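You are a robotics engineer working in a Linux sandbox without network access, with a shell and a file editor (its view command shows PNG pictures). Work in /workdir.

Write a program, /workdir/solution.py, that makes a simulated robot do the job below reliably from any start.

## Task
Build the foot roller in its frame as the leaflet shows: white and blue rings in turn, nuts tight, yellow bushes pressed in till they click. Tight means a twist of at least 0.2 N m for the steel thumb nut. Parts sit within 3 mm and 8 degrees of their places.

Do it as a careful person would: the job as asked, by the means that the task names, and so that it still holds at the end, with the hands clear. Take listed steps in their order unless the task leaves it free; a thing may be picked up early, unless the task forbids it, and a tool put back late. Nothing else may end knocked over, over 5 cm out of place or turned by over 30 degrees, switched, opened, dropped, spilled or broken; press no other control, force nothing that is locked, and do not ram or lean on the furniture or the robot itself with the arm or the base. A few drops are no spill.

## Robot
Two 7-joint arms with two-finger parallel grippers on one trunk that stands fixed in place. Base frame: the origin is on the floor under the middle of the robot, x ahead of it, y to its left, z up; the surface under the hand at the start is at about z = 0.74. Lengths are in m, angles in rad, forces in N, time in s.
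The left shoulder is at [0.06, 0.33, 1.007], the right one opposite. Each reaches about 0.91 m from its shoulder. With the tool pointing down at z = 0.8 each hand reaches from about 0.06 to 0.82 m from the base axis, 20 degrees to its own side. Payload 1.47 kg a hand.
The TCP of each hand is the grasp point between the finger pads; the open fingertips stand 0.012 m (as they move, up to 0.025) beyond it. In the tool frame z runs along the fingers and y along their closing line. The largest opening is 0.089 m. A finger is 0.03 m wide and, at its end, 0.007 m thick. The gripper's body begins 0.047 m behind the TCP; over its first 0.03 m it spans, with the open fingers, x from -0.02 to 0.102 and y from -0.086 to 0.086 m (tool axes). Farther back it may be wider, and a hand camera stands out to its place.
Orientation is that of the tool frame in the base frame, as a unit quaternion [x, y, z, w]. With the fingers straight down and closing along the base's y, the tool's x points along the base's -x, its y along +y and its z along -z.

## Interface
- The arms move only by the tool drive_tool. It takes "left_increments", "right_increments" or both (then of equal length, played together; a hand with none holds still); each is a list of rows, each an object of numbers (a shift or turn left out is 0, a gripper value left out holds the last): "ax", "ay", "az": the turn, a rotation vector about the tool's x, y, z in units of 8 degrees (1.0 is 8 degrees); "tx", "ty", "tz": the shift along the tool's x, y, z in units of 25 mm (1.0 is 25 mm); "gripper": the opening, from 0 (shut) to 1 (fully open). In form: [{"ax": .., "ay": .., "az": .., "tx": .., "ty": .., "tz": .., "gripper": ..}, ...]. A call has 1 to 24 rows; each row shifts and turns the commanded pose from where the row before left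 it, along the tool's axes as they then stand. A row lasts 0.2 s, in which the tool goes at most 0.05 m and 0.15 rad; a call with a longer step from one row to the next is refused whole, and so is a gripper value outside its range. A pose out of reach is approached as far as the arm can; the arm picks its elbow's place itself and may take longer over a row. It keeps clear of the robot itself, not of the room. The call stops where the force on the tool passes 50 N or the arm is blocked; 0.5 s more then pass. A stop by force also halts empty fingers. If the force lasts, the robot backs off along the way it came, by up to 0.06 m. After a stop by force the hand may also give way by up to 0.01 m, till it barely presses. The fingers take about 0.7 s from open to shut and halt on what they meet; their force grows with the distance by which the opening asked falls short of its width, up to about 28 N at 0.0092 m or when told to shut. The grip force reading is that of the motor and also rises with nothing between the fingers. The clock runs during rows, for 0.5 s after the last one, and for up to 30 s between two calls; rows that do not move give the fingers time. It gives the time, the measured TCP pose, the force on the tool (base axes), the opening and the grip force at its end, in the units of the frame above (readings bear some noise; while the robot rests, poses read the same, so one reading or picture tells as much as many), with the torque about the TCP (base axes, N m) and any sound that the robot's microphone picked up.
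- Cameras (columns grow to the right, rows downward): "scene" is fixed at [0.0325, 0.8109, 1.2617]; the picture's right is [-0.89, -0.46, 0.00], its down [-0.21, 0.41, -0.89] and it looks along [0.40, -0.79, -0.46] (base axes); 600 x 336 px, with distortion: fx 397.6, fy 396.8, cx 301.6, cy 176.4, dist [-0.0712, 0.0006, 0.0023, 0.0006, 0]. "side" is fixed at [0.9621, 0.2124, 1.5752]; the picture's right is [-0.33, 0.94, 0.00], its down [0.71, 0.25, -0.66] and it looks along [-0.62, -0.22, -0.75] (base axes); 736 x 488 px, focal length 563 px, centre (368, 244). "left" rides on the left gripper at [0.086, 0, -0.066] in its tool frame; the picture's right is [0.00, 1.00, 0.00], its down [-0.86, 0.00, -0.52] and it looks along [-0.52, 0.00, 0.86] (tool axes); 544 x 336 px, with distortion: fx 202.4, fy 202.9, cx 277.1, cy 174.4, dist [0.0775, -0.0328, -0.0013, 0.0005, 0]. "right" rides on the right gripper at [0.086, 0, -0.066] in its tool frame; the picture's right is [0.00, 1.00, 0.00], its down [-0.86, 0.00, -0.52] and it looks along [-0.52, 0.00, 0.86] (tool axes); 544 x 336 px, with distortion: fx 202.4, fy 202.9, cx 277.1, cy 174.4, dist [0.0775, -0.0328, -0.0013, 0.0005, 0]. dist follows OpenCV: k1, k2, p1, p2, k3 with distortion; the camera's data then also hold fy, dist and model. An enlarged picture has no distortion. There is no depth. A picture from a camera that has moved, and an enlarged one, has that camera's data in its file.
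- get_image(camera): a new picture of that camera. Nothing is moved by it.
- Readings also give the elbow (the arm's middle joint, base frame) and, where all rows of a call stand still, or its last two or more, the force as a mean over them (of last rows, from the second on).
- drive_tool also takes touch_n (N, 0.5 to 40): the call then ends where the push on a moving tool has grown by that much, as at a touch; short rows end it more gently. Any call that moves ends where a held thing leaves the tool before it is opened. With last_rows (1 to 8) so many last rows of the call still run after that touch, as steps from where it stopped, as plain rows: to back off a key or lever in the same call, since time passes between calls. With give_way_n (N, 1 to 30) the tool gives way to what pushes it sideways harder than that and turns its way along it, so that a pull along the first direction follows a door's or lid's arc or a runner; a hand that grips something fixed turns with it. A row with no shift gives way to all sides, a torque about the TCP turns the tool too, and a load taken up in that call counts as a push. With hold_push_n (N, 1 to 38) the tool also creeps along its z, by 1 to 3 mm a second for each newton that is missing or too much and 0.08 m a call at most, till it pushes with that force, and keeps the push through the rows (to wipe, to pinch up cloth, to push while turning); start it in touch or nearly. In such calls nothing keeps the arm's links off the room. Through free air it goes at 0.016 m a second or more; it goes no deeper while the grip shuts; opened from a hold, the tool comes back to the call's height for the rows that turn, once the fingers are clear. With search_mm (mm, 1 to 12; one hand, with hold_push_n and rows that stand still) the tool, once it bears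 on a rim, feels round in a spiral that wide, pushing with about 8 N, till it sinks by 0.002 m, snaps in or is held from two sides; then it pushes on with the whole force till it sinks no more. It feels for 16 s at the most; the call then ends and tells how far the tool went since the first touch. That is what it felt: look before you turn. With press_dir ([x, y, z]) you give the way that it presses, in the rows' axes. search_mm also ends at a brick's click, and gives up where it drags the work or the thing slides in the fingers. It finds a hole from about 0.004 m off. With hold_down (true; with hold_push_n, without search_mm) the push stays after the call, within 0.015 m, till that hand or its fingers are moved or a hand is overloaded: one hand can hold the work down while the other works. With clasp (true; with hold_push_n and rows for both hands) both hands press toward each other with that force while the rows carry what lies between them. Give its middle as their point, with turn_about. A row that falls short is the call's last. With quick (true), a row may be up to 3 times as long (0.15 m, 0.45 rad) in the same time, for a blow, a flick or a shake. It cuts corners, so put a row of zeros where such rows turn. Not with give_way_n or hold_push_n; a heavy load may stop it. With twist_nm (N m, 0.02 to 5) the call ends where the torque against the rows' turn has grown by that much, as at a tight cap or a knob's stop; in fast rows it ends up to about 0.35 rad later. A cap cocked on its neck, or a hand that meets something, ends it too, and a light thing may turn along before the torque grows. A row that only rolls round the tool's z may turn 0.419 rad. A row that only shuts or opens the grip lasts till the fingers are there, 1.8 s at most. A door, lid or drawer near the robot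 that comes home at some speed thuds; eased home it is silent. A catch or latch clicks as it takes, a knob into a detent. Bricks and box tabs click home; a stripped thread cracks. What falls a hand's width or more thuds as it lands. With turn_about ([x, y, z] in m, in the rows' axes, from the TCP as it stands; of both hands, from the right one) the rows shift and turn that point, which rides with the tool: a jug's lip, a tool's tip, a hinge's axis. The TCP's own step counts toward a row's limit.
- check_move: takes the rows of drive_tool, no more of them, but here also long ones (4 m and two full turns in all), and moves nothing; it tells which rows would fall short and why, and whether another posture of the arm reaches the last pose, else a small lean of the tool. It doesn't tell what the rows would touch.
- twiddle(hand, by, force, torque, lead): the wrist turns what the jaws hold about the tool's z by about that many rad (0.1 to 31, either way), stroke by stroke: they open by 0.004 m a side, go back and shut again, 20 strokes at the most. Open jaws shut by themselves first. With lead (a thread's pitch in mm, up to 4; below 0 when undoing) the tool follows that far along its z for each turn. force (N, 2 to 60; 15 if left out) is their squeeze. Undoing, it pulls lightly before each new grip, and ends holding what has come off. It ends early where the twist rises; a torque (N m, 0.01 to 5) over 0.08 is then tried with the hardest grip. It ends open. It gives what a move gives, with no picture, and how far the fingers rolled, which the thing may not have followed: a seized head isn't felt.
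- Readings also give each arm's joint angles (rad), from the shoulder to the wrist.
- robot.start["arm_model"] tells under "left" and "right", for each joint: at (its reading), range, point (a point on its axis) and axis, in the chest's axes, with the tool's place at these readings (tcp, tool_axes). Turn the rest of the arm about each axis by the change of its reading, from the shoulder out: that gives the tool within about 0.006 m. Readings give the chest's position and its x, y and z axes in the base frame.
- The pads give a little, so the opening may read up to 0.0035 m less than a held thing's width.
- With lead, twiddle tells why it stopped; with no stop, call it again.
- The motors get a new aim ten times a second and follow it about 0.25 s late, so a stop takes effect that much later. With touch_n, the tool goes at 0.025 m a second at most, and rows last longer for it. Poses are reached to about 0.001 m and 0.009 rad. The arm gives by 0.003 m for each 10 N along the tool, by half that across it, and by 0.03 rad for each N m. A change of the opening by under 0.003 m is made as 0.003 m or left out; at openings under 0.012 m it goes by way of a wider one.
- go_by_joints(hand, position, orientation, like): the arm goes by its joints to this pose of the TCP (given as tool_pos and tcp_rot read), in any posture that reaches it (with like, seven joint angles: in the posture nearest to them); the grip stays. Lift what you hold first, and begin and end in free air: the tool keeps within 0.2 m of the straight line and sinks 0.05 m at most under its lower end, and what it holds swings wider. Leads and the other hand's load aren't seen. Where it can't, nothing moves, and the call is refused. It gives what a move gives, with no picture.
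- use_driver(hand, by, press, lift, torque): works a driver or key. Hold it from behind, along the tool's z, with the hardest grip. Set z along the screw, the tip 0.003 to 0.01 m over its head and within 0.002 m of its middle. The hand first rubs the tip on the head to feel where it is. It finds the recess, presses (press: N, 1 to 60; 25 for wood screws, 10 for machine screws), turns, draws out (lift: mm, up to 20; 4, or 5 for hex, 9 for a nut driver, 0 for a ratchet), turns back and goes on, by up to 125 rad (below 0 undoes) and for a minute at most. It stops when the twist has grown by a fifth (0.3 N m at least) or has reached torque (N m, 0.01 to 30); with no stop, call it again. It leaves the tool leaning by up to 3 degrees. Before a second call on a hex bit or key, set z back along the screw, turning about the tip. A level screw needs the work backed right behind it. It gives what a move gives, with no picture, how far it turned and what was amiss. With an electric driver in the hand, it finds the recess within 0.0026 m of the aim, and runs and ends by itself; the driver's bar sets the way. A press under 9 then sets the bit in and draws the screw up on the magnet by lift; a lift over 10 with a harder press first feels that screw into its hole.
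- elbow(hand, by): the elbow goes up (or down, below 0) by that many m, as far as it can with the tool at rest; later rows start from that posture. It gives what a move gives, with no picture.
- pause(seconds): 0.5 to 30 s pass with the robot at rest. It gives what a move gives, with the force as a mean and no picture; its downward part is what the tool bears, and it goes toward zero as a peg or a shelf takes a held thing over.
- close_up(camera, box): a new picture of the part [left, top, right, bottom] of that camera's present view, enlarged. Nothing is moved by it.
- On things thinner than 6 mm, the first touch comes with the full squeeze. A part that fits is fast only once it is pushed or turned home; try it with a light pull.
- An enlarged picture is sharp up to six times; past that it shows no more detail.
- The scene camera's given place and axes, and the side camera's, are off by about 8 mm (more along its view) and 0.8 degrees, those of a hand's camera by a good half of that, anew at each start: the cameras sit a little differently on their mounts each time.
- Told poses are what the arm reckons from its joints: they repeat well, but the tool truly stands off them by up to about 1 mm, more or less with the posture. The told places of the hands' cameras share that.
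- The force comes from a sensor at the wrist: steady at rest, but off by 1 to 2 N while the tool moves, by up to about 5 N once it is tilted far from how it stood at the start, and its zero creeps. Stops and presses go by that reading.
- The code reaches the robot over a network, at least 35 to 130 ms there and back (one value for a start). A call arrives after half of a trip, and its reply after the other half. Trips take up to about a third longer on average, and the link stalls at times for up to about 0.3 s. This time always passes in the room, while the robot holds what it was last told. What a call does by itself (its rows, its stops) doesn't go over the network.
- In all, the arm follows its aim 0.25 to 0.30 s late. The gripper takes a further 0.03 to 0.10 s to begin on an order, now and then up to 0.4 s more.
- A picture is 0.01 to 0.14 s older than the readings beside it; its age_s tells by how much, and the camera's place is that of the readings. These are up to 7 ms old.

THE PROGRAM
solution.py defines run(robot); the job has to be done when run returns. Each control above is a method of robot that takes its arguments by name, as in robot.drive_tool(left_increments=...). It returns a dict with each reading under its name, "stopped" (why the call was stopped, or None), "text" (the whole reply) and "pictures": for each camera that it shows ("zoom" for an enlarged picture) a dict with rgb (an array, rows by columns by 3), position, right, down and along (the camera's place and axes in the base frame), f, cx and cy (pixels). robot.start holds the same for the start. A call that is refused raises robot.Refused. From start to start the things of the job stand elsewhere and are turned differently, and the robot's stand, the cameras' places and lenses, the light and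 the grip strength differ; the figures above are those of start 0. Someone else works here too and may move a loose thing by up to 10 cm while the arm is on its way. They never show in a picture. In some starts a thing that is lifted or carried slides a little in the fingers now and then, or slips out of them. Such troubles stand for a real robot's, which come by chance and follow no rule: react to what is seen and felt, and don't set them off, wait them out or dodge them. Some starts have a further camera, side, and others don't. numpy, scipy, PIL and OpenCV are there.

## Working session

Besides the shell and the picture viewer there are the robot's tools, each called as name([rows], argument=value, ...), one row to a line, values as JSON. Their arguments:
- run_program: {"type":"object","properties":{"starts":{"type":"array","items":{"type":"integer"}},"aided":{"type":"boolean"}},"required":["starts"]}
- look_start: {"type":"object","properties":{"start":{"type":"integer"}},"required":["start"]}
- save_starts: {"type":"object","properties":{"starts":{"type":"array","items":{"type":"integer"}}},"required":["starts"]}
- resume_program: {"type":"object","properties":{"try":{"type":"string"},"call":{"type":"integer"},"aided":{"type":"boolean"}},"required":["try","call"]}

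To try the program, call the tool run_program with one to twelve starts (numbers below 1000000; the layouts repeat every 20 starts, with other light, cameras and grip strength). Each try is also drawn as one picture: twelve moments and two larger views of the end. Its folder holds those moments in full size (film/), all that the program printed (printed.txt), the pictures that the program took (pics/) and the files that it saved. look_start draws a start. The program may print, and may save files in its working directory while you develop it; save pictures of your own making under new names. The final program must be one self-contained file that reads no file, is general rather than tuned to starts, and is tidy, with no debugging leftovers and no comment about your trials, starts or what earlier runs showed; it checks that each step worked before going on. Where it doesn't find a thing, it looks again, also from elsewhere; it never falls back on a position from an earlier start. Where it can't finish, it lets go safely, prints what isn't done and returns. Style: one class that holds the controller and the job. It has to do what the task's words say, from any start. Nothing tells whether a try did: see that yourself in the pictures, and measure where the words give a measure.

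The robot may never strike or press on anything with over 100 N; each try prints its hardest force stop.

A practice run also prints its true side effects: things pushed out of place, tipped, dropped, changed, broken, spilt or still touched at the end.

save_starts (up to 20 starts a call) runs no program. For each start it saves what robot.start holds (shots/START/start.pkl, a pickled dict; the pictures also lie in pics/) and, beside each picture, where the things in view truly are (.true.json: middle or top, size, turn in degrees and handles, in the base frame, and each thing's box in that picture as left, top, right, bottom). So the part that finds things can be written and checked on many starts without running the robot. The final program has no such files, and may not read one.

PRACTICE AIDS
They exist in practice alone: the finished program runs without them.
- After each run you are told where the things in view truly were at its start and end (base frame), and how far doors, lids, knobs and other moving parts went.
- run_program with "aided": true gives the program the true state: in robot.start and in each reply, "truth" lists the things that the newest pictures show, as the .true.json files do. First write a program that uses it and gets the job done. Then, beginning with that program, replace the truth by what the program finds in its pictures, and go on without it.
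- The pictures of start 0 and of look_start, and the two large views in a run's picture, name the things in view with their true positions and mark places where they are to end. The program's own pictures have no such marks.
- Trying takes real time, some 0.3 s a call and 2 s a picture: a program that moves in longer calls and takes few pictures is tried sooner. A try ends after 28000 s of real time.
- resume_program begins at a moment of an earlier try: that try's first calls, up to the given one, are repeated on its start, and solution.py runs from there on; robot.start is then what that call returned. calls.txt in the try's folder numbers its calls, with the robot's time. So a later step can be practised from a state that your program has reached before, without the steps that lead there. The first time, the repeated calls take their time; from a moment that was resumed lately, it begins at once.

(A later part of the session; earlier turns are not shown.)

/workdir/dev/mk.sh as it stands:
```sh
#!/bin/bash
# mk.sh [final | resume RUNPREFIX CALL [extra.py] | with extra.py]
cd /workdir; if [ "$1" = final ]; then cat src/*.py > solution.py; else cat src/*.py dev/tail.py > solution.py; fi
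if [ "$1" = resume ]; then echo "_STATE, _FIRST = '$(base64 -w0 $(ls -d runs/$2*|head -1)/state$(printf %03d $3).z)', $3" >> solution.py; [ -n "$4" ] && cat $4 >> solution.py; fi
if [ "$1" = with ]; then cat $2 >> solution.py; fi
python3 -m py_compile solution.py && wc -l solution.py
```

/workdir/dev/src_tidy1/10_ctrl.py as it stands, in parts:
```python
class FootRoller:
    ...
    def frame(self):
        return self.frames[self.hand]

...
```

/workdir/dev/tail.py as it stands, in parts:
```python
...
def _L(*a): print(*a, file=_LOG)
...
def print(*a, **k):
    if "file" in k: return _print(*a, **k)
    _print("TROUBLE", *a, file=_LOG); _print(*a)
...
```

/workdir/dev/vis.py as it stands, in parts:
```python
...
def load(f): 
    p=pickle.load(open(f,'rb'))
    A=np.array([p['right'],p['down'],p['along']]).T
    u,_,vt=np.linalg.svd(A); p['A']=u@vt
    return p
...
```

run_program(starts=[112,113,114,115,116,117,118,119,120,121,122,123])

```text
start 112: the program ran to its end; ended at 1059 s after 385 calls; force stops 0; side effects: none; picture: runs/039_start112/film.png
truly, at the start (base frame, m): hexagon shaft middle [0.325, -0.065, 0.815], turned -90.0 degrees; knobbed ring middle [0.535, 0.191, 0.749], turned 73.0 degrees; ribbed ring middle [0.558, -0.214, 0.749], turned 8.0 degrees; knobbed ring middle [0.534, 0.335, 0.749], turned -141.0 degrees; ribbed ring middle [0.404, -0.343, 0.749], turned 137.0 degrees; knobbed ring middle [0.441, 0.319, 0.749], turned 53.0 degrees; hexagon shaft middle [0.325, -0.135, 0.815], turned -90.0 degrees; ribbed ring middle [0.566, -0.279, 0.749], turned -111.0 degrees; knobbed ring middle [0.403, 0.04, 0.749], turned 13.0 degrees; ribbed ring middle [0.595, -0.075, 0.749], turned 105.0 degrees; knobbed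 ring middle [0.588, 0.083, 0.749], turned 111.0 degrees; ribbed ring middle [0.313, -0.53, 0.749], turned -144.0 degrees; side plate middle [0.389, 0.174, 0.745], turned 48.0 degrees; flanged bush middle [0.303, -0.429, 0.748], turned -168.0 degrees; steel thumb nut middle [0.62, -0.378, 0.747], turned 130.0 degrees; flanged bush middle [0.388, -0.037, 0.748], turned 144.0 degrees
truly, at the end (base frame, m): hexagon shaft middle [0.455, -0.07, 0.823], turned -90.0 degrees; knobbed ring middle [0.455, -0.07, 0.817], turned 60.0 degrees; ribbed ring middle [0.455, -0.13, 0.781], turned 0.0 degrees; knobbed ring middle [0.455, -0.07, 0.853], turned -180.0 degrees; ribbed ring middle [0.455, -0.07, 0.835], turned 179.0 degrees; knobbed ring middle [0.456, -0.13, 0.835], turned 60.0 degrees; hexagon shaft middle [0.455, -0.13, 0.823], turned -90.0 degrees; ribbed ring middle [0.456, -0.13, 0.817], turned -120.0 degrees; knobbed ring middle [0.455, -0.07, 0.781], turned -62.0 degrees; ribbed ring middle [0.455, -0.07, 0.799], turned 120.0 degrees; knobbed ring middle [0.456, -0.13, 0.799], turned 117.0 degrees; ribbed ring middle [0.456, -0.13, 0.853], turned -60.0 degrees; side plate middle [0.455, -0.1, 0.869], turned 90.0 degrees; flanged bush middle [0.456, -0.13, 0.877], turned -82.0 degrees; steel thumb nut middle [0.455, -0.024, 0.882], turned 179.0 degrees; flanged bush middle [0.455, -0.07, 0.877], turned 127.0 degrees
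fitted 17 calls 385

start 113: the program ran to its end; ended at 1054 s after 399 calls; force stops 0; side effects: none; picture: runs/039_start113/film.png
truly, at the start (base frame, m): hexagon shaft middle [0.425, 0.035, 0.815], turned -90.0 degrees; knobbed ring middle [0.424, 0.341, 0.749], turned 101.0 degrees; ribbed ring middle [0.491, -0.172, 0.749], turned -15.0 degrees; knobbed ring middle [0.524, 0.156, 0.749], turned 144.0 degrees; ribbed ring middle [0.69, -0.048, 0.749], turned 169.0 degrees; knobbed ring middle [0.631, 0.185, 0.749], turned -21.0 degrees; hexagon shaft middle [0.425, -0.035, 0.815], turned -90.0 degrees; ribbed ring middle [0.648, -0.31, 0.749], turned 29.0 degrees; knobbed ring middle [0.672, 0.028, 0.749], turned -57.0 degrees; ribbed ring middle [0.58, -0.172, 0.749], turned -47.0 degrees; knobbed ring middle [0.399, 0.154, 0.749], turned -103.0 degrees; ribbed ring middle [0.526, -0.362, 0.749], turned 120.0 degrees; side plate middle [0.701, 0.316, 0.745], turned 135.0 degrees; flanged bush middle [0.645, -0.188, 0.748], turned -54.0 degrees; steel thumb nut middle [0.465, -0.243, 0.747], turned 77.0 degrees; flanged bush middle [0.46, -0.335, 0.748], turned 111.0 degrees
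truly, at the end (base frame, m): hexagon shaft middle [0.555, 0.03, 0.823], turned -90.0 degrees; knobbed ring middle [0.555, 0.03, 0.853], turned 59.0 degrees; ribbed ring middle [0.555, -0.029, 0.817], turned -59.0 degrees; knobbed ring middle [0.555, -0.029, 0.799], turned -179.0 degrees; ribbed ring middle [0.555, -0.029, 0.781], turned 180.0 degrees; knobbed ring middle [0.555, 0.03, 0.817], turned -59.0 degrees; hexagon shaft middle [0.555, -0.03, 0.823], turned -90.0 degrees; ribbed ring middle [0.555, 0.031, 0.835], turned 59.0 degrees; knobbed ring middle [0.555, 0.03, 0.781], turned -60.0 degrees; ribbed ring middle [0.555, 0.03, 0.799], turned -60.0 degrees; knobbed ring middle [0.555, -0.03, 0.835], turned -120.0 degrees; ribbed ring middle [0.555, -0.03, 0.853], turned 120.0 degrees; side plate middle [0.556, 0.0, 0.869], turned 90.0 degrees; flanged bush middle [0.556, 0.03, 0.877], turned -8.0 degrees; steel thumb nut middle [0.555, -0.075, 0.882], turned 111.0 degrees; flanged bush middle [0.556, -0.03, 0.877], turned 172.0 degrees
Trying again: the blue ring is no longer where it was.
fitted 17 calls 399

start 114: the program ran to its end; ended at 1049 s after 385 calls; force stops 0; side effects: none; picture: runs/039_start114/film.png
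truly, at the start (base frame, m): hexagon shaft middle [0.375, -0.065, 0.815], turned -90.0 degrees; knobbed ring middle [0.522, 0.238, 0.749], turned 158.0 degrees; ribbed ring middle [0.363, -0.554, 0.749], turned 2.0 degrees; knobbed ring middle [0.685, 0.175, 0.749], turned 21.0 degrees; ribbed ring middle [0.574, -0.374, 0.749], turned -162.0 degrees; knobbed ring middle [0.422, 0.047, 0.749], turned 165.0 degrees; hexagon shaft middle [0.375, -0.135, 0.815], turned -90.0 degrees; ribbed ring middle [0.498, -0.344, 0.749], turned 148.0 degrees; knobbed ring middle [0.596, 0.058, 0.749], turned -3.0 degrees; ribbed ring middle [0.343, -0.289, 0.749], turned 60.0 degrees; knobbed ring middle [0.434, 0.341, 0.749], turned -64.0 degrees; ribbed ring middle [0.559, -0.236, 0.749], turned 71.0 degrees; side plate middle [0.342, 0.197, 0.745], turned -92.0 degrees; flanged bush middle [0.569, -0.033, 0.748], turned -144.0 degrees; steel thumb nut middle [0.621, -0.256, 0.747], turned 15.0 degrees; flanged bush middle [0.398, -0.42, 0.748], turned 25.0 degrees
truly, at the end (base frame, m): hexagon shaft middle [0.505, -0.069, 0.823], turned -91.0 degrees; knobbed ring middle [0.505, -0.129, 0.835], turned 119.0 degrees; ribbed ring middle [0.505, -0.129, 0.853], turned 59.0 degrees; knobbed ring middle [0.505, -0.069, 0.817], turned 60.0 degrees; ribbed ring middle [0.505, -0.069, 0.835], turned -120.0 degrees; knobbed ring middle [0.505, -0.07, 0.781], turned 180.0 degrees; hexagon shaft middle [0.505, -0.129, 0.823], turned -91.0 degrees; ribbed ring middle [0.505, -0.07, 0.799], turned 180.0 degrees; knobbed ring middle [0.506, -0.13, 0.799], turned -1.0 degrees; ribbed ring middle [0.505, -0.13, 0.817], turned 59.0 degrees; knobbed ring middle [0.505, -0.069, 0.853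], turned -120.0 degrees; ribbed ring middle [0.506, -0.13, 0.781], turned 119.0 degrees; side plate middle [0.505, -0.099, 0.869], turned -90.0 degrees; flanged bush middle [0.505, -0.069, 0.877], turned 127.0 degrees; steel thumb nut middle [0.505, -0.024, 0.882], turned 36.0 degrees; flanged bush middle [0.505, -0.129, 0.877], turned 101.0 degrees
Trying again: the blue ring is no longer where it was.
fitted 17 calls 385

start 115: the program ran to its end; ended at 1002 s after 370 calls; force stops 0; side effects: none; picture: runs/039_start115/film.png
truly, at the start (base frame, m): hexagon shaft middle [0.375, 0.135, 0.815], turned -90.0 degrees; knobbed ring middle [0.366, 0.289, 0.749], turned 59.0 degrees; ribbed ring middle [0.459, -0.075, 0.749], turned 60.0 degrees; knobbed ring middle [0.573, 0.309, 0.749], turned -38.0 degrees; ribbed ring middle [0.431, -0.358, 0.749], turned -29.0 degrees; knobbed ring middle [0.529, 0.395, 0.749], turned -149.0 degrees; hexagon shaft middle [0.375, 0.065, 0.815], turned -90.0 degrees; ribbed ring middle [0.368, -0.127, 0.749], turned -65.0 degrees; knobbed ring middle [0.462, 0.303, 0.749], turned -179.0 degrees; ribbed ring middle [0.457, -0.23, 0.749], turned 105.0 degrees; knobbed ring middle [0.639, 0.446, 0.749], turned 138.0 degrees; ribbed ring middle [0.604, -0.001, 0.749], turned 97.0 degrees; side plate middle [0.403, 0.436, 0.745], turned 94.0 degrees; flanged bush middle [0.583, 0.197, 0.748], turned -32.0 degrees; steel thumb nut middle [0.588, -0.09, 0.747], turned 77.0 degrees; flanged bush middle [0.372, 0.224, 0.748], turned 4.0 degrees
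truly, at the end (base frame, m): hexagon shaft middle [0.505, 0.13, 0.823], turned -90.0 degrees; knobbed ring middle [0.505, 0.13, 0.817], turned 60.0 degrees; ribbed ring middle [0.505, 0.13, 0.799], turned 0.0 degrees; knobbed ring middle [0.505, 0.07, 0.799], turned -61.0 degrees; ribbed ring middle [0.505, 0.07, 0.853], turned -1.0 degrees; knobbed ring middle [0.505, 0.07, 0.835], turned 180.0 degrees; hexagon shaft middle [0.505, 0.07, 0.823], turned -90.0 degrees; ribbed ring middle [0.505, 0.07, 0.817], turned -61.0 degrees; knobbed ring middle [0.505, 0.13, 0.781], turned 180.0 degrees; ribbed ring middle [0.505, 0.13, 0.835], turned 120.0 degrees; knobbed ring middle [0.505, 0.13, 0.853], turned 60.0 degrees; ribbed ring middle [0.505, 0.07, 0.781], turned 119.0 degrees; side plate middle [0.505, 0.1, 0.869], turned 90.0 degrees; flanged bush middle [0.505, 0.13, 0.877], turned -106.0 degrees; steel thumb nut middle [0.505, 0.024, 0.882], turned 92.0 degrees; flanged bush middle [0.505, 0.07, 0.877], turned -38.0 degrees
fitted 17 calls 370

start 116: the program ran to its end; ended at 1205 s after 450 calls; force stops 0; side effects: none; picture: runs/039_start116/film.png
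truly, at the start (base frame, m): hexagon shaft middle [0.325, -0.015, 0.815], turned -90.0 degrees; knobbed ring middle [0.545, -0.025, 0.749], turned -87.0 degrees; ribbed ring middle [0.548, 0.095, 0.749], turned 120.0 degrees; knobbed ring middle [0.566, 0.19, 0.749], turned 89.0 degrees; ribbed ring middle [0.397, -0.201, 0.749], turned 127.0 degrees; knobbed ring middle [0.534, 0.374, 0.749], turned -62.0 degrees; hexagon shaft middle [0.325, -0.085, 0.815], turned -90.0 degrees; ribbed ring middle [0.425, -0.294, 0.749], turned 29.0 degrees; knobbed ring middle [0.69, 0.278, 0.749], turned -179.0 degrees; ribbed ring middle [0.349, -0.481, 0.749], turned 80.0 degrees; knobbed ring middle [0.32, 0.22, 0.749], turned -166.0 degrees; ribbed ring middle [0.541, -0.32, 0.749], turned -147.0 degrees; side plate middle [0.444, 0.165, 0.745], turned -81.0 degrees; flanged bush middle [0.312, -0.178, 0.748], turned 21.0 degrees; steel thumb nut middle [0.521, -0.2, 0.747], turned -179.0 degrees; flanged bush middle [0.376, -0.005, 0.748], turned -69.0 degrees
truly, at the end (base frame, m): hexagon shaft middle [0.455, -0.02, 0.823], turned -90.0 degrees; knobbed ring middle [0.455, -0.02, 0.781], turned -60.0 degrees; ribbed ring middle [0.455, -0.02, 0.799], turned 120.0 degrees; knobbed ring middle [0.455, -0.08, 0.799], turned 61.0 degrees; ribbed ring middle [0.455, -0.08, 0.781], turned -59.0 degrees; knobbed ring middle [0.455, -0.02, 0.853], turned -120.0 degrees; hexagon shaft middle [0.455, -0.08, 0.823], turned -90.0 degrees; ribbed ring middle [0.455, -0.08, 0.817], turned 61.0 degrees; knobbed ring middle [0.455, -0.08, 0.835], turned -179.0 degrees; ribbed ring middle [0.455, -0.08, 0.853], turned 120.0 degrees; knobbed ring middle [0.455, -0.02, 0.817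], turned -180.0 degrees; ribbed ring middle [0.455, -0.02, 0.835], turned -120.0 degrees; side plate middle [0.455, -0.05, 0.869], turned -90.0 degrees; flanged bush middle [0.455, -0.08, 0.877], turned 53.0 degrees; steel thumb nut middle [0.455, 0.026, 0.882], turned -142.0 degrees; flanged bush middle [0.455, -0.02, 0.877], turned -81.0 degrees
Trying again: the thumb nut is no longer where it was.
Trying again: the thumb nut has slipped out of the fingers.
fitted 17 calls 449

start 117: the program ran to its end; ended at 1258 s after 503 calls; force stops 0; side effects: none; picture: runs/039_start117/film.png
truly, at the start (base frame, m): hexagon shaft middle [0.475, -0.015, 0.815], turned -90.0 degrees; knobbed ring middle [0.567, 0.32, 0.749], turned -13.0 degrees; ribbed ring middle [0.736, 0.044, 0.749], turned 56.0 degrees; knobbed ring middle [0.633, 0.099, 0.749], turned 96.0 degrees; ribbed ring middle [0.605, -0.488, 0.749], turned -80.0 degrees; knobbed ring middle [0.729, 0.136, 0.749], turned -47.0 degrees; hexagon shaft middle [0.475, -0.085, 0.815], turned -90.0 degrees; ribbed ring middle [0.757, -0.328, 0.749], turned -176.0 degrees; knobbed ring middle [0.796, 0.301, 0.749], turned -155.0 degrees; ribbed ring middle [0.728, -0.209, 0.749], turned -140.0 degrees; knobbed ring middle [0.657, 0.408, 0.749], turned -45.0 degrees; ribbed ring middle [0.571, -0.354, 0.749], turned -126.0 degrees; side plate middle [0.508, 0.16, 0.745], turned -55.0 degrees; flanged bush middle [0.428, -0.167, 0.748], turned 32.0 degrees; steel thumb nut middle [0.613, -0.252, 0.747], turned -23.0 degrees; flanged bush middle [0.586, -0.183, 0.748], turned -173.0 degrees
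truly, at the end (base frame, m): hexagon shaft middle [0.605, -0.019, 0.823], turned -90.0 degrees; knobbed ring middle [0.605, -0.019, 0.817], turned -60.0 degrees; ribbed ring middle [0.605, -0.079, 0.781], turned 60.0 degrees; knobbed ring middle [0.606, -0.019, 0.781], turned 120.0 degrees; ribbed ring middle [0.605, -0.079, 0.853], turned -60.0 degrees; knobbed ring middle [0.605, -0.079, 0.799], turned -60.0 degrees; hexagon shaft middle [0.605, -0.079, 0.823], turned -90.0 degrees; ribbed ring middle [0.605, -0.019, 0.835], turned 179.0 degrees; knobbed ring middle [0.605, -0.079, 0.835], turned -180.0 degrees; ribbed ring middle [0.605, -0.019, 0.799], turned -120.0 degrees; knobbed ring middle [0.605, -0.019, 0.853], turned -60.0 degrees; ribbed ring middle [0.605, -0.079, 0.817], turned -119.0 degrees; side plate middle [0.605, -0.049, 0.869], turned -90.0 degrees; flanged bush middle [0.605, -0.079, 0.877], turned 62.0 degrees; steel thumb nut middle [0.605, 0.027, 0.882], turned 0.0 degrees; flanged bush middle [0.605, -0.019, 0.877], turned -98.0 degrees
Trying again: the top plate has slipped out of the fingers.
Trying again: the thumb nut did not come tight: it turns freely.
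fitted 17 calls 503

start 118: the program ran to its end; ended at 974 s after 366 calls; force stops 0; side effects: none; picture: runs/039_start118/film.png
truly, at the start (base frame, m): hexagon shaft middle [0.425, 0.085, 0.815], turned -90.0 degrees; knobbed ring middle [0.498, 0.43, 0.749], turned -122.0 degrees; ribbed ring middle [0.606, 0.227, 0.749], turned -147.0 degrees; knobbed ring middle [0.435, 0.271, 0.749], turned -171.0 degrees; ribbed ring middle [0.38, -0.074, 0.749], turned -142.0 degrees; knobbed ring middle [0.551, 0.327, 0.749], turned -119.0 degrees; hexagon shaft middle [0.425, 0.015, 0.815], turned -90.0 degrees; ribbed ring middle [0.481, -0.229, 0.749], turned 159.0 degrees; knobbed ring middle [0.464, 0.176, 0.749], turned 178.0 degrees; ribbed ring middle [0.555, -0.276, 0.749], turned 104.0 degrees; knobbed ring middle [0.616, 0.422, 0.749], turned -126.0 degrees; ribbed ring middle [0.446, -0.345, 0.749], turned 99.0 degrees; side plate middle [0.383, 0.411, 0.745], turned -70.0 degrees; flanged bush middle [0.472, -0.15, 0.748], turned 83.0 degrees; steel thumb nut middle [0.672, -0.266, 0.747], turned 71.0 degrees; flanged bush middle [0.475, -0.075, 0.748], turned 110.0 degrees
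truly, at the end (base frame, m): hexagon shaft middle [0.555, 0.081, 0.823], turned -90.0 degrees; knobbed ring middle [0.555, 0.08, 0.853], turned 180.0 degrees; ribbed ring middle [0.555, 0.02, 0.781], turned 179.0 degrees; knobbed ring middle [0.555, 0.02, 0.799], turned 179.0 degrees; ribbed ring middle [0.556, 0.081, 0.799], turned -120.0 degrees; knobbed ring middle [0.555, 0.08, 0.817], turned -180.0 degrees; hexagon shaft middle [0.555, 0.02, 0.823], turned -90.0 degrees; ribbed ring middle [0.555, 0.021, 0.817], turned 180.0 degrees; knobbed ring middle [0.555, 0.081, 0.781], turned 180.0 degrees; ribbed ring middle [0.555, 0.08, 0.835], turned 120.0 degrees; knobbed ring middle [0.555, 0.021, 0.835], turned 180.0 degrees; ribbed ring middle [0.555, 0.021, 0.853], turned 120.0 degrees; side plate middle [0.556, 0.051, 0.869], turned -90.0 degrees; flanged bush middle [0.555, 0.021, 0.877], turned 127.0 degrees; steel thumb nut middle [0.555, 0.126, 0.882], turned 112.0 degrees; flanged bush middle [0.556, 0.081, 0.877], turned -161.0 degrees
fitted 17 calls 366

start 119: the program ran to its end; ended at 1120 s after 389 calls; force stops 0; side effects: none; picture: runs/039_start119/film.png
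truly, at the start (base frame, m): hexagon shaft middle [0.375, -0.015, 0.815], turned -90.0 degrees; knobbed ring middle [0.526, 0.251, 0.749], turned -124.0 degrees; ribbed ring middle [0.586, -0.188, 0.749], turned -114.0 degrees; knobbed ring middle [0.484, 0.343, 0.749], turned -128.0 degrees; ribbed ring middle [0.49, -0.213, 0.749], turned -177.0 degrees; knobbed ring middle [0.664, 0.282, 0.749], turned 149.0 degrees; hexagon shaft middle [0.375, -0.085, 0.815], turned -90.0 degrees; ribbed ring middle [0.391, -0.548, 0.749], turned -168.0 degrees; knobbed ring middle [0.623, -0.049, 0.749], turned -9.0 degrees; ribbed ring middle [0.435, -0.006, 0.749], turned -128.0 degrees; knobbed ring middle [0.432, 0.115, 0.749], turned -112.0 degrees; ribbed ring middle [0.347, -0.28, 0.749], turned -57.0 degrees; side plate middle [0.326, 0.242, 0.745], turned 95.0 degrees; flanged bush middle [0.439, -0.366, 0.748], turned 148.0 degrees; steel thumb nut middle [0.373, -0.345, 0.747], turned -34.0 degrees; flanged bush middle [0.374, -0.186, 0.748], turned -156.0 degrees
truly, at the end (base frame, m): hexagon shaft middle [0.505, -0.019, 0.823], turned -90.0 degrees; knobbed ring middle [0.505, -0.019, 0.817], turned -117.0 degrees; ribbed ring middle [0.505, -0.019, 0.799], turned -117.0 degrees; knobbed ring middle [0.505, -0.019, 0.853], turned -180.0 degrees; ribbed ring middle [0.505, -0.079, 0.817], turned -120.0 degrees; knobbed ring middle [0.505, -0.079, 0.835], turned 120.0 degrees; hexagon shaft middle [0.505, -0.079, 0.823], turned -90.0 degrees; ribbed ring middle [0.505, -0.08, 0.853], turned -120.0 degrees; knobbed ring middle [0.505, -0.019, 0.781], turned 3.0 degrees; ribbed ring middle [0.505, -0.08, 0.781], turned -120.0 degrees; knobbed ring middle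 [0.505, -0.08, 0.799], turned -60.0 degrees; ribbed ring middle [0.505, -0.019, 0.835], turned -60.0 degrees; side plate middle [0.506, -0.049, 0.869], turned 90.0 degrees; flanged bush middle [0.505, -0.079, 0.877], turned -151.0 degrees; steel thumb nut middle [0.505, 0.026, 0.882], turned -3.0 degrees; flanged bush middle [0.506, -0.019, 0.877], turned -127.0 degrees
fitted 17 calls 389

start 120: the program ran to its end; ended at 1117 s after 399 calls; force stops 0; side effects: none; picture: runs/039_start120/film.png
truly, at the start (base frame, m): hexagon shaft middle [0.275, -0.015, 0.815], turned -90.0 degrees; knobbed ring middle [0.488, -0.132, 0.749], turned -122.0 degrees; ribbed ring middle [0.243, -0.406, 0.749], turned -174.0 degrees; knobbed ring middle [0.508, 0.088, 0.749], turned 133.0 degrees; ribbed ring middle [0.204, -0.029, 0.749], turned -101.0 degrees; knobbed ring middle [0.531, 0.363, 0.749], turned 121.0 degrees; hexagon shaft middle [0.275, -0.085, 0.815], turned -90.0 degrees; ribbed ring middle [0.307, -0.364, 0.749], turned 50.0 degrees; knobbed ring middle [0.247, 0.103, 0.749], turned 70.0 degrees; ribbed ring middle [0.442, -0.216, 0.749], turned -68.0 degrees; knobbed ring middle [0.527, 0.181, 0.749], turned 70.0 degrees; ribbed ring middle [0.296, -0.216, 0.749], turned -44.0 degrees; side plate middle [0.356, 0.314, 0.745], turned -97.0 degrees; flanged bush middle [0.415, 0.149, 0.748], turned 54.0 degrees; steel thumb nut middle [0.525, -0.267, 0.747], turned -94.0 degrees; flanged bush middle [0.384, -0.241, 0.748], turned -35.0 degrees
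truly, at the end (base frame, m): hexagon shaft middle [0.405, -0.02, 0.823], turned -90.0 degrees; knobbed ring middle [0.405, -0.02, 0.781], turned -120.0 degrees; ribbed ring middle [0.405, -0.08, 0.853], turned -120.0 degrees; knobbed ring middle [0.405, -0.08, 0.799], turned 60.0 degrees; ribbed ring middle [0.405, -0.08, 0.817], turned -60.0 degrees; knobbed ring middle [0.405, -0.02, 0.853], turned 60.0 degrees; hexagon shaft middle [0.405, -0.08, 0.823], turned -90.0 degrees; ribbed ring middle [0.405, -0.02, 0.835], turned 60.0 degrees; knobbed ring middle [0.405, -0.02, 0.817], turned 60.0 degrees; ribbed ring middle [0.405, -0.08, 0.781], turned -60.0 degrees; knobbed ring middle [0.405, -0.08, 0.835], turned 60.0 degrees; ribbed ring middle [0.405, -0.02, 0.799], turned -60.0 degrees; side plate middle [0.405, -0.05, 0.869], turned -90.0 degrees; flanged bush middle [0.405, -0.08, 0.877], turned 21.0 degrees; steel thumb nut middle [0.405, 0.026, 0.882], turned -96.0 degrees; flanged bush middle [0.405, -0.02, 0.877], turned 10.0 degrees
Trying again: the thumb nut is no longer where it was.
fitted 17 calls 399

start 121: the program ran to its end; ended at 1072 s after 394 calls; force stops 0; side effects: none; picture: runs/039_start121/film.png
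truly, at the start (base frame, m): hexagon shaft middle [0.425, -0.015, 0.815], turned -90.0 degrees; knobbed ring middle [0.581, 0.125, 0.749], turned -110.0 degrees; ribbed ring middle [0.651, -0.196, 0.749], turned -52.0 degrees; knobbed ring middle [0.483, 0.097, 0.749], turned -82.0 degrees; ribbed ring middle [0.444, -0.146, 0.749], turned 55.0 degrees; knobbed ring middle [0.771, 0.285, 0.749], turned -81.0 degrees; hexagon shaft middle [0.425, -0.085, 0.815], turned -90.0 degrees; ribbed ring middle [0.602, -0.29, 0.749], turned -154.0 degrees; knobbed ring middle [0.665, 0.041, 0.749], turned -130.0 degrees; ribbed ring middle [0.62, -0.036, 0.749], turned 81.0 degrees; knobbed ring middle [0.683, 0.281, 0.749], turned -135.0 degrees; ribbed ring middle [0.458, -0.26, 0.749], turned -21.0 degrees; side plate middle [0.399, 0.249, 0.745], turned 93.0 degrees; flanged bush middle [0.387, -0.37, 0.748], turned -115.0 degrees; steel thumb nut middle [0.536, -0.238, 0.747], turned -161.0 degrees; flanged bush middle [0.482, -0.356, 0.748], turned -21.0 degrees
truly, at the end (base frame, m): hexagon shaft middle [0.555, -0.019, 0.823], turned -90.0 degrees; knobbed ring middle [0.555, -0.02, 0.817], turned -119.0 degrees; ribbed ring middle [0.555, -0.079, 0.817], turned -67.0 degrees; knobbed ring middle [0.555, -0.079, 0.799], turned -66.0 degrees; ribbed ring middle [0.555, -0.02, 0.799], turned 1.0 degrees; knobbed ring middle [0.555, -0.02, 0.853], turned -120.0 degrees; hexagon shaft middle [0.555, -0.079, 0.823], turned -95.0 degrees; ribbed ring middle [0.555, -0.079, 0.853], turned -125.0 degrees; knobbed ring middle [0.555, -0.02, 0.781], turned -119.0 degrees; ribbed ring middle [0.555, -0.08, 0.781], turned 174.0 degrees; knobbed ring middle [0.555,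 -0.079, 0.835], turned 174.0 degrees; ribbed ring middle [0.555, -0.02, 0.835], turned 0.0 degrees; side plate middle [0.555, -0.049, 0.869], turned 90.0 degrees; flanged bush middle [0.556, -0.079, 0.877], turned -41.0 degrees; steel thumb nut middle [0.555, 0.027, 0.882], turned -123.0 degrees; flanged bush middle [0.555, -0.019, 0.877], turned 37.0 degrees
fitted 17 calls 394

start 122: the program ran to its end; ended at 1032 s after 387 calls; force stops 0; side effects: none; picture: runs/039_start122/film.png
truly, at the start (base frame, m): hexagon shaft middle [0.325, 0.035, 0.815], turned -90.0 degrees; knobbed ring middle [0.529, 0.19, 0.749], turned -100.0 degrees; ribbed ring middle [0.34, -0.148, 0.749], turned 154.0 degrees; knobbed ring middle [0.459, 0.275, 0.749], turned 13.0 degrees; ribbed ring middle [0.545, 0.013, 0.749], turned -158.0 degrees; knobbed ring middle [0.613, 0.288, 0.749], turned -166.0 degrees; hexagon shaft middle [0.325, -0.035, 0.815], turned -90.0 degrees; ribbed ring middle [0.542, -0.062, 0.749], turned -83.0 degrees; knobbed ring middle [0.445, 0.162, 0.749], turned 61.0 degrees; ribbed ring middle [0.459, -0.167, 0.749], turned -46.0 degrees; knobbed ring middle [0.444, 0.504, 0.749], turned 3.0 degrees; ribbed ring middle [0.3, -0.356, 0.749], turned 24.0 degrees; side plate middle [0.308, 0.298, 0.745], turned 66.0 degrees; flanged bush middle [0.272, -0.288, 0.748], turned -103.0 degrees; steel thumb nut middle [0.377, -0.083, 0.747], turned 179.0 degrees; flanged bush middle [0.591, -0.293, 0.748], turned -41.0 degrees
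truly, at the end (base frame, m): hexagon shaft middle [0.456, 0.03, 0.823], turned -90.0 degrees; knobbed ring middle [0.455, -0.03, 0.799], turned -122.0 degrees; ribbed ring middle [0.456, 0.03, 0.835], turned 180.0 degrees; knobbed ring middle [0.456, 0.03, 0.817], turned 0.0 degrees; ribbed ring middle [0.455, -0.03, 0.781], turned -179.0 degrees; knobbed ring middle [0.455, -0.03, 0.835], turned -180.0 degrees; hexagon shaft middle [0.455, -0.03, 0.823], turned -89.0 degrees; ribbed ring middle [0.456, 0.03, 0.799], turned -60.0 degrees; knobbed ring middle [0.456, 0.03, 0.781], turned 60.0 degrees; ribbed ring middle [0.455, -0.03, 0.817], turned 0.0 degrees; knobbed ring middle [0.456, 0.03, 0.853], turned -60.0 degrees; ribbed ring middle [0.455, -0.03, 0.853], turned 60.0 degrees; side plate middle [0.456, 0.0, 0.869], turned 90.0 degrees; flanged bush middle [0.456, -0.03, 0.877], turned -87.0 degrees; steel thumb nut middle [0.455, 0.076, 0.882], turned 166.0 degrees; flanged bush middle [0.456, 0.03, 0.877], turned 17.0 degrees
Trying again: the white ring is no longer where it was.
fitted 17 calls 387

start 123: the program ran to its end; ended at 1079 s after 378 calls; force stops 0; side effects: none; picture: runs/039_start123/film.png
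truly, at the start (base frame, m): hexagon shaft middle [0.375, 0.135, 0.815], turned -90.0 degrees; knobbed ring middle [0.519, 0.286, 0.749], turned -94.0 degrees; ribbed ring middle [0.424, 0.155, 0.749], turned -94.0 degrees; knobbed ring middle [0.44, 0.249, 0.749], turned 54.0 degrees; ribbed ring middle [0.565, -0.049, 0.749], turned 101.0 degrees; knobbed ring middle [0.5, 0.564, 0.749], turned -35.0 degrees; hexagon shaft middle [0.375, 0.065, 0.815], turned -90.0 degrees; ribbed ring middle [0.496, -0.261, 0.749], turned -60.0 degrees; knobbed ring middle [0.369, 0.478, 0.749], turned -21.0 degrees; ribbed ring middle [0.38, -0.289, 0.749], turned 64.0 degrees; knobbed ring middle [0.61, 0.449, 0.749], turned 178.0 degrees; ribbed ring middle [0.493, -0.125, 0.749], turned -105.0 degrees; side plate middle [0.358, 0.287, 0.745], turned 93.0 degrees; flanged bush middle [0.615, -0.101, 0.748], turned -98.0 degrees; steel thumb nut middle [0.47, -0.039, 0.747], turned 105.0 degrees; flanged bush middle [0.417, -0.211, 0.748], turned -110.0 degrees
truly, at the end (base frame, m): hexagon shaft middle [0.505, 0.13, 0.823], turned -90.0 degrees; knobbed ring middle [0.505, 0.07, 0.799], turned -115.0 degrees; ribbed ring middle [0.505, 0.07, 0.781], turned 5.0 degrees; knobbed ring middle [0.505, 0.13, 0.781], turned 0.0 degrees; ribbed ring middle [0.505, 0.13, 0.799], turned 62.0 degrees; knobbed ring middle [0.505, 0.13, 0.853], turned -120.0 degrees; hexagon shaft middle [0.505, 0.07, 0.823], turned -85.0 degrees; ribbed ring middle [0.505, 0.13, 0.835], turned -60.0 degrees; knobbed ring middle [0.505, 0.07, 0.835], turned -55.0 degrees; ribbed ring middle [0.505, 0.07, 0.853], turned 68.0 degrees; knobbed ring middle [0.505, 0.13, 0.817], turned 121.0 degrees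; ribbed ring middle [0.505, 0.07, 0.817], turned -115.0 degrees; side plate middle [0.505, 0.1, 0.869], turned 90.0 degrees; flanged bush middle [0.505, 0.13, 0.877], turned -56.0 degrees; steel thumb nut middle [0.505, 0.176, 0.882], turned 109.0 degrees; flanged bush middle [0.505, 0.07, 0.877], turned -64.0 degrees
fitted 17 calls 378
```

```bash
cd /workdir; python3 dev/st.py 039 420; echo; grep -a -B14 -A14 "turns freely" runs/039_start117/log.txt | grep -a "twid\|fit\|TROUBLE\|touch\|search" | sed 's/ q\[[^]]*\]//; s/{.hand.*1.0}//' | cut -c1-170
```

```text
039_start112 calls 385 t 1058 | 3white:f30 close r 0.87 [-1.6,-2.6,1.9,0.0,0.0,-0.1] | 15bush:f78 close l 0.95 [2.4,-1.0,-2.7,0.0,0.0,0.0] | 15bush:put_down
039_start113 calls 399 t 1054 | 2blue:put_down | 10blue:f60 close r 0.01 [-1.2,0.0,-0.1,0.0,0.0,-0.6] | 10blue:#241 !Trying again: the blue ring is no longer where it was.
039_start114 calls 385 t 1049 | 2blue:f26 close r 0.07 [3.4,-1.4,0.2,0.0,0.0,-0.6] | 2blue:#83 !Trying again: the blue ring is no longer where it was. | 15bush:put_down
039_start115 calls 370 t 1002 | 
039_start116 calls 449 t 1205 | 13nut:f70 close r 0.0 [-0.0,0.0,0.0,0.0,0.0,-0.0] | 13nut:#283 !Trying again: the thumb nut is no longer where it was. | 13nut:put_down | 13nut:#311 !Trying again: the thumb nut has slipped out of the fingers. | 13nut:f75 on_sp r 0.16 [1.5,0.2,-1.8,-0.0,0.3,7.1] | 13nut:f76 on_sp r 0.13 [1.5,-0.6,-10.2,0.0,0.1,-2.3] | 13nut:rescue | 15bush:put_down | 15bush:search#415
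039_start117 calls 503 t 1258 | 2blue:put_down | 3white:f33 check l 0.87 [0.7,0.4,0.3,-5.3,-0.4,0.0] | 5white:put_down | 6blue:f49 on_sp r 0.5 [-0.1,-0.1,-0.2,-0.0,0.1,-17.7] | 7white:f52 check l 0.86 [-0.1,1.1,0.6,-6.4,-0.3,0.1] | 8blue:put_down | 9white:put_down | 12plate:#326 !Trying again: the top plate has slipped out of the fingers. | 12plate:f77 on_sp l 0.2 [1.8,1.1,-0.3,-0.3,0.5,-0.3] | 12plate:f78 on_sp l 0.21 [1.9,-0.5,-14.9,0.1,0.1,0.6] 
039_start118 calls 366 t 974 | 
039_start119 calls 389 t 1120 | 2blue:put_down
039_start120 calls 399 t 1117 | 3white:put_down | 3white:f33 check r 0.82 [0.7,-0.4,1.5,3.4,-0.2,-0.0] | 3white:f35 on_sp r 0.53 [-0.3,-0.5,0.5,0.2,-0.3,-0.1] | 5white:f42 check l 0.87 [-0.6,-0.8,0.2,6.2,-0.1,0.1] | 10blue:put_down | 11white:f69 check l 0.91 [-0.5,-0.7,0.1,6.6,-0.2,0.0] | 13nut:f77 close r 0.0 [0.0,0.0,0.0,0.0,0.0,0.0] | 13nut:#307 !Trying again: the thumb nut is no longer where it was.
039_start121 calls 394 t 1072 | 2blue:put_down | 11white:put_down
039_start122 calls 387 t 1032 | 7white:f46 close l 0.01 [-0.0,0.0,0.0,0.0,0.0,0.0] | 7white:#171 !Trying again: the white ring is no longer where it was. | 13nut:put_down
039_start123 calls 378 t 1079 | 2blue:f28 on_sp l 0.46 [-0.2,-0.3,0.0,-0.0,0.2,-17.9] | 13nut:put_down

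 fit86 close_on nut 0.96 d[0.2, -0.1, -0.9, 0.0, 0.0, -0.1] at[612.7, -250.9, 756.3]
  #378 drive r t748 r7 {'touch_n': 6} p[612.2, -251.2, 771.1] F[0.8, 0.6, -0.3] M[-0.08, 0.13, 0.02] g38.9 
 fit87 check_held nut 1.00 d[-1.5, -0.5, -0.2, -0.3, -0.0, 0.3] at[603.5, 28.6, 915.5]
  #384 drive r t761 r9 {'touch_n': 10} p[604.5, 26.2, 912.5] F[0.0, 0.2, 0.0] M[-0.06, 0.11, 0.0] g27.6 stopped in row 9 (right hand): the force on the tool changed by as
  #385 twidd r t826 r0  p[604.5, 26.9, 906.7] F[0.7, 0.6, -0.5] M[-0.08, 0.12, 0.03] g41.3 fingers rolled: 19.548 | strokes: 7
  #386 twidd r t886 r0  p[604.8, 26.9, 902.5] F[0.7, 0.5, -0.4] M[-0.06, 0.14, 0.02] g41.3 fingers rolled: 15.708 | strokes: 6
TROUBLE Trying again: the thumb nut did not come tight: it turns freely.
 fit88 on_spindle nut 0.88 d[1.2, -0.6, 0.8, -0.5, -0.1, -1.4] at[603.5, 26.4, 893.5]
 fit89 close_on nut 0.94 d[-0.7, 0.9, -0.9, 0.0, -0.0, -0.1] at[604.4, 27.0, 892.6]
  #397 drive r t904 r7 {'touch_n': 6} p[604.7, 27.3, 906.4] F[1.0, 0.4, -0.1] M[-0.05, 0.18, 0.02] g38.9 
  #399 drive r t906 r1 {'touch_n': 10} p[604.8, 27.3, 906.5] F[0.1, 0.2, 3.8] M[-0.11, 0.36, -0.01] g27.1 
  #400 twidd r t924 r0  p[605.0, 27.7, 906.0] F[0.9, 0.5, -0.2] M[-0.06, 0.16, 0.02] g41.5 fingers rolled: 3.124 | strokes: 3 | stopped: the twist at the wrist rose to th
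```

```bash
cd /workdir; for s in 121 123; do echo == $s; awk '/^ADD 1 /{p=1} /^ADD 12/{p=0} p' runs/039_start$s/log.txt | grep -a "^ADD\|on_spindle\|check_held\|touch_n" | awk '/^ADD/{k=($0 ~ /-30/)} k' | sed 's/ q\[[^]]*\]//; s/stopped in row/stop/; s/(.*hand.*//; s/drive //; s/ at\[.*//; s/{.touch_n.: /t/' | cut -c1-120 | grep -v "g[345][0-9]\.[0-9]x"; done | grep -a -v "t6} p\[[0-9.]*, [-0-9.]*, 7" | head -60
```

```text
== 121
ADD 1 shaft -30 call 64
  #71 r t155 r16 t6} p[424.0, -85.5, 859.2] F[0.0, 0.0, 0.1] M[0.0, 0.0, -0.01] g23.6 
 fit23 check_held shaft 0.83 d[-0.2, -0.5, 0.1, 0.3, 0.0, -0.0]
  #77 r t168 r18 t10} p[554.9, -79.6, 867.6] F[-1.0, -0.6, 3.5] M[-0.1, 0.12, 0.0] g12.0 
 fit24 on_spindle standing_shaft 0.89 d[-0.5, -0.2, 0.6, 0.0, -0.3, -0.0]
ADD 2 blue ring -30 call 80
  #91 r t194 r12 t3} p[688.0, -96.3, 770.2] F[0.0, 0.2, 0.5] M[-0.06, 0.0, -0.02] g36.8 stop 12 
 fit29 check_held blue 0.91 d[-0.2, 0.2, -0.0, 0.1, -0.0, 0.3]
  #107 r t227 r22 t6} p[554.0, -78.8, 851.8] F[0.1, 0.5, 0.0] M[-0.04, 0.01, -0.01] g36.8 
 fit30 on_spindle blue 0.67 d[-0.4, 0.1, 0.3, 0.0, 0.2, 0.9]
ADD 5 white ring -30 call 146
 fit41 check_held white 0.86 d[0.1, -0.5, 0.3, -0.5, -0.3, 0.0]
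  #161 l t338 r21 t6} p[555.4, -79.5, 848.8] F[-0.4, -0.2, -0.6] M[0.06, -0.03, 0.0] g48.8 
 fit42 on_spindle white 0.59 d[0.4, -0.5, 0.2, -0.1, -0.1, 0.0]
ADD 6 blue ring -30 call 164
 fit45 check_held blue 0.92 d[0.7, -0.0, -0.5, 0.1, 0.3, 0.2]
  #179 r t373 r22 t6} p[554.7, -78.6, 852.6] F[0.1, 0.7, 0.2] M[-0.05, 0.03, -0.02] g36.8 
 fit46 on_spindle blue 0.71 d[-0.3, -0.2, 0.1, 0.1, 0.2, 0.9]
ADD 9 white ring -30 call 217
 fit57 check_held white 0.86 d[0.7, -0.2, -0.6, -0.2, -0.1, 0.0]
  #232 l t478 r21 t6} p[556.2, -80.0, 851.9] F[-1.4, 1.0, 4.2] M[0.13, 0.11, -0.01] g48.8 
 fit58 on_spindle white 0.66 d[0.0, -0.4, -0.2, -0.1, -0.1, 0.0]
ADD 10 blue ring -30 call 235
 fit61 check_held blue 0.93 d[-0.1, -0.4, 0.2, 1.2, -0.1, 0.5]
  #250 r t513 r17 t6} p[555.0, -79.6, 873.4] F[-0.3, 0.9, 2.3] M[-0.03, 0.05, -0.02] g36.8 
 fit62 on_spindle blue 0.77 d[-0.4, 0.1, -0.2, 0.1, 0.1, 0.2]
== 123
ADD 1 shaft -30 call 63
  #70 r t151 r17 t6} p[374.9, 64.3, 859.3] F[0.0, -0.4, 0.0] M[0.06, 0.0, 0.0] g24.4 
 fit23 check_held shaft 0.90 d[-0.2, 0.1, -1.2, -0.0, 0.0, -0.0]
  #76 r t163 r18 t10} p[505.3, 69.3, 868.4] F[-0.3, -0.8, 3.1] M[-0.03, 0.13, 0.01] g11.9 
 fit24 on_spindle standing_shaft 0.92 d[-0.3, 0.1, 0.4, -0.0, -0.2, 0.0]
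ADD 2 blue ring -30 call 79
 fit27 check_held blue 0.95 d[-0.5, -0.6, 0.1, 0.3, -0.1, -0.0]
  #94 l t202 r22 t6} p[504.9, 71.3, 848.6] F[-0.2, -0.4, -0.2] M[0.06, -0.05, 0.0] g37.0 
 fit28 on_spindle blue 0.46 d[-0.2, -0.3, 0.0, -0.0, 0.2, -17.9]
ADD 5 white ring -30 call 131
 fit39 check_held white 0.81 d[-0.5, -0.1, 0.7, -1.4, -0.4, 0.1]
  #146 l t304 r21 t6} p[505.3, 71.6, 848.6] F[-0.4, -0.2, -0.4] M[0.03, -0.07, 0.0] g48.8 
 fit40 on_spindle white 0.62 d[-0.1, -0.3, 0.1, -0.1, -0.2, 1.1]
ADD 6 blue ring -30 call 149
 fit43 check_held blue 0.94 d[-0.1, 0.3, -0.4, 0.5, -0.4, 0.0]
  #164 r t339 r22 t6} p[504.7, 69.8, 851.7] F[0.4, 0.0, 0.2] M[-0.01, 0.0, 0.01] g37.0 
 fit44 on_spindle blue 0.71 d[-0.4, 0.3, 0.1, 0.0, 0.1, 1.6]
ADD 9 white ring -30 call 203
 fit55 check_held white 0.82 d[-0.1, -0.2, 0.2, -0.8, -0.1, -0.3]
  #220 l t452 r21 t6} p[505.8, 70.9, 851.1] F[-1.7, 0.5, 4.2] M[0.12, 0.01, 0.0] g48.8 
 fit56 on_spindle white 0.69 d[-0.3, -0.4, -0.2, 0.0, -0.1, 0.9]
ADD 10 blue ring -30 call 223
 fit59 check_held blue 0.93 d[0.8, 0.1, -0.5, -0.0, 0.1, 0.2]
  #238 r t487 r16 t6} p[505.3, 70.2, 873.7] F[0.6, -0.4, 2.8] M[0.01, 0.0, 0.0] g37.0 
 fit60 on_spindle blue 0.77 d[-0.2, 0.2, 0.1, -0.1, -0.0, 0.0]
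```

```bash
cd /workdir; cat > dev/x10.py <<'E'
def _PRE(job):
    real = job.robot._r; last = [None]
    class T:
        start, Refused = real.start, real.Refused
        def __getattr__(s, n):
            def call(**k):
                st = getattr(real, n)(**k)
                if n in ("drive_tool", "twiddle"):
                    t = real.get_image(camera="scene").get("truth") or []
                    now = [(x["name"][:4], round(x["centre"][1] * 1000), round(x["centre"][2] * 1000), round(x.get("turn", x.get("yaw", 0)))) for x in t if x["name"][:4] in ("hexa", "ribb") and x["centre"][2] > 0.82 and x["centre"][1] < job.frame[1, 3]]
                    if [a[3] for a in now] != last[0]: _L("YAW", job.robot.n, now); last[0] = [a[3] for a in now]
                return st
            return call
    job.robot._r = T()
E
python3 -c "
import json,glob; print(json.load(open(glob.glob('shots/*/pics/*scene*.true.json')[0])))" | cut -c1-400; grep -a "^ADD 1[01]" runs/039_start123/log.txt; dev/mk.sh resume 039_start123 223 dev/x10.py
```

```text
{'time_s': 0.0, 'things': [{'name': 'hexagon shaft', 'centre': [0.375, 0.135, 0.815], 'size': [0.022, 0.022, 0.136], 'yaw': -90.0, 'tilt': 0, 'foot_top_z': [0.746, 0.883], 'box': [271, 132, 280, 182]}, {'name': 'knobbed ring', 'centre': [0.519, 0.286, 0.749], 'size': [0.054, 0.049, 0.018], 'yaw': -94.0, 'tilt': 0, 'foot_top_z': [0.74, 0.758], 'box': [295, 144, 313, 156]}, {'name': 'ribbed ring', '
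ADD 10 blue ring -30 call 223
ADD 11 white ring 30 call 241
1691 solution.py
```

resume_program(try="039_start123", call=223, aided=true)

```text
start 123: the program ran to its end; ended at 1055 s after 272 calls; force stops 0; side effects: none; picture: runs/040_start123/film.png
truly, at the start (base frame, m): hexagon shaft middle [0.375, 0.135, 0.815], turned -90.0 degrees; knobbed ring middle [0.519, 0.286, 0.749], turned -94.0 degrees; ribbed ring middle [0.424, 0.155, 0.749], turned -94.0 degrees; knobbed ring middle [0.44, 0.249, 0.749], turned 54.0 degrees; ribbed ring middle [0.565, -0.049, 0.749], turned 101.0 degrees; knobbed ring middle [0.5, 0.564, 0.749], turned -35.0 degrees; hexagon shaft middle [0.375, 0.065, 0.815], turned -90.0 degrees; ribbed ring middle [0.496, -0.261, 0.749], turned -60.0 degrees; knobbed ring middle [0.369, 0.478, 0.749], turned -21.0 degrees; ribbed ring middle [0.38, -0.289, 0.749], turned 64.0 degrees; knobbed ring middle [0.61, 0.449, 0.749], turned 178.0 degrees; ribbed ring middle [0.493, -0.125, 0.749], turned -105.0 degrees; side plate middle [0.358, 0.287, 0.745], turned 93.0 degrees; flanged bush middle [0.615, -0.101, 0.748], turned -98.0 degrees; steel thumb nut middle [0.47, -0.039, 0.747], turned 105.0 degrees; flanged bush middle [0.417, -0.211, 0.748], turned -110.0 degrees
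truly, at the end (base frame, m): hexagon shaft middle [0.505, 0.131, 0.823], turned -90.0 degrees; knobbed ring middle [0.505, 0.07, 0.799], turned -119.0 degrees; ribbed ring middle [0.505, 0.07, 0.781], turned 1.0 degrees; knobbed ring middle [0.505, 0.13, 0.781], turned 0.0 degrees; ribbed ring middle [0.505, 0.131, 0.799], turned 62.0 degrees; knobbed ring middle [0.505, 0.131, 0.853], turned -120.0 degrees; hexagon shaft middle [0.505, 0.071, 0.823], turned -90.0 degrees; ribbed ring middle [0.505, 0.131, 0.835], turned -60.0 degrees; knobbed ring middle [0.505, 0.071, 0.835], turned -60.0 degrees; ribbed ring middle [0.505, 0.071, 0.853], turned 60.0 degrees; knobbed ring middle [0.505, 0.131, 0.817], turned 121.0 degrees; ribbed ring middle [0.505, 0.07, 0.817], turned -120.0 degrees; side plate middle [0.505, 0.101, 0.869], turned 90.0 degrees; flanged bush middle [0.505, 0.131, 0.877], turned -53.0 degrees; steel thumb nut middle [0.505, 0.176, 0.882], turned 110.0 degrees; flanged bush middle [0.505, 0.071, 0.877], turned -59.0 degrees
fitted 17 calls 378
```

```bash
cd /workdir; grep -a "^YAW\|^ADD" runs/040_start123/log.txt | tr -d "'(),[]" | cut -c1-110 | head -60
```

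```text
ADD 10 blue ring -30 call 223
YAW 223 hexa 70 823 -90
YAW 234 hexa 70 823 -90 ribb 69 908 59
ADD 11 white ring 30 call 241
ADD 12 top plate 0 call 259
ADD 13 thumb nut 76 call 277
ADD 14 thumb nut -76 call 310
ADD 15 yellow bush 30 call 330
YAW 351 hexa 70 823 -90 ribb 70 853 60
ADD 16 yellow bush -30 call 354
```

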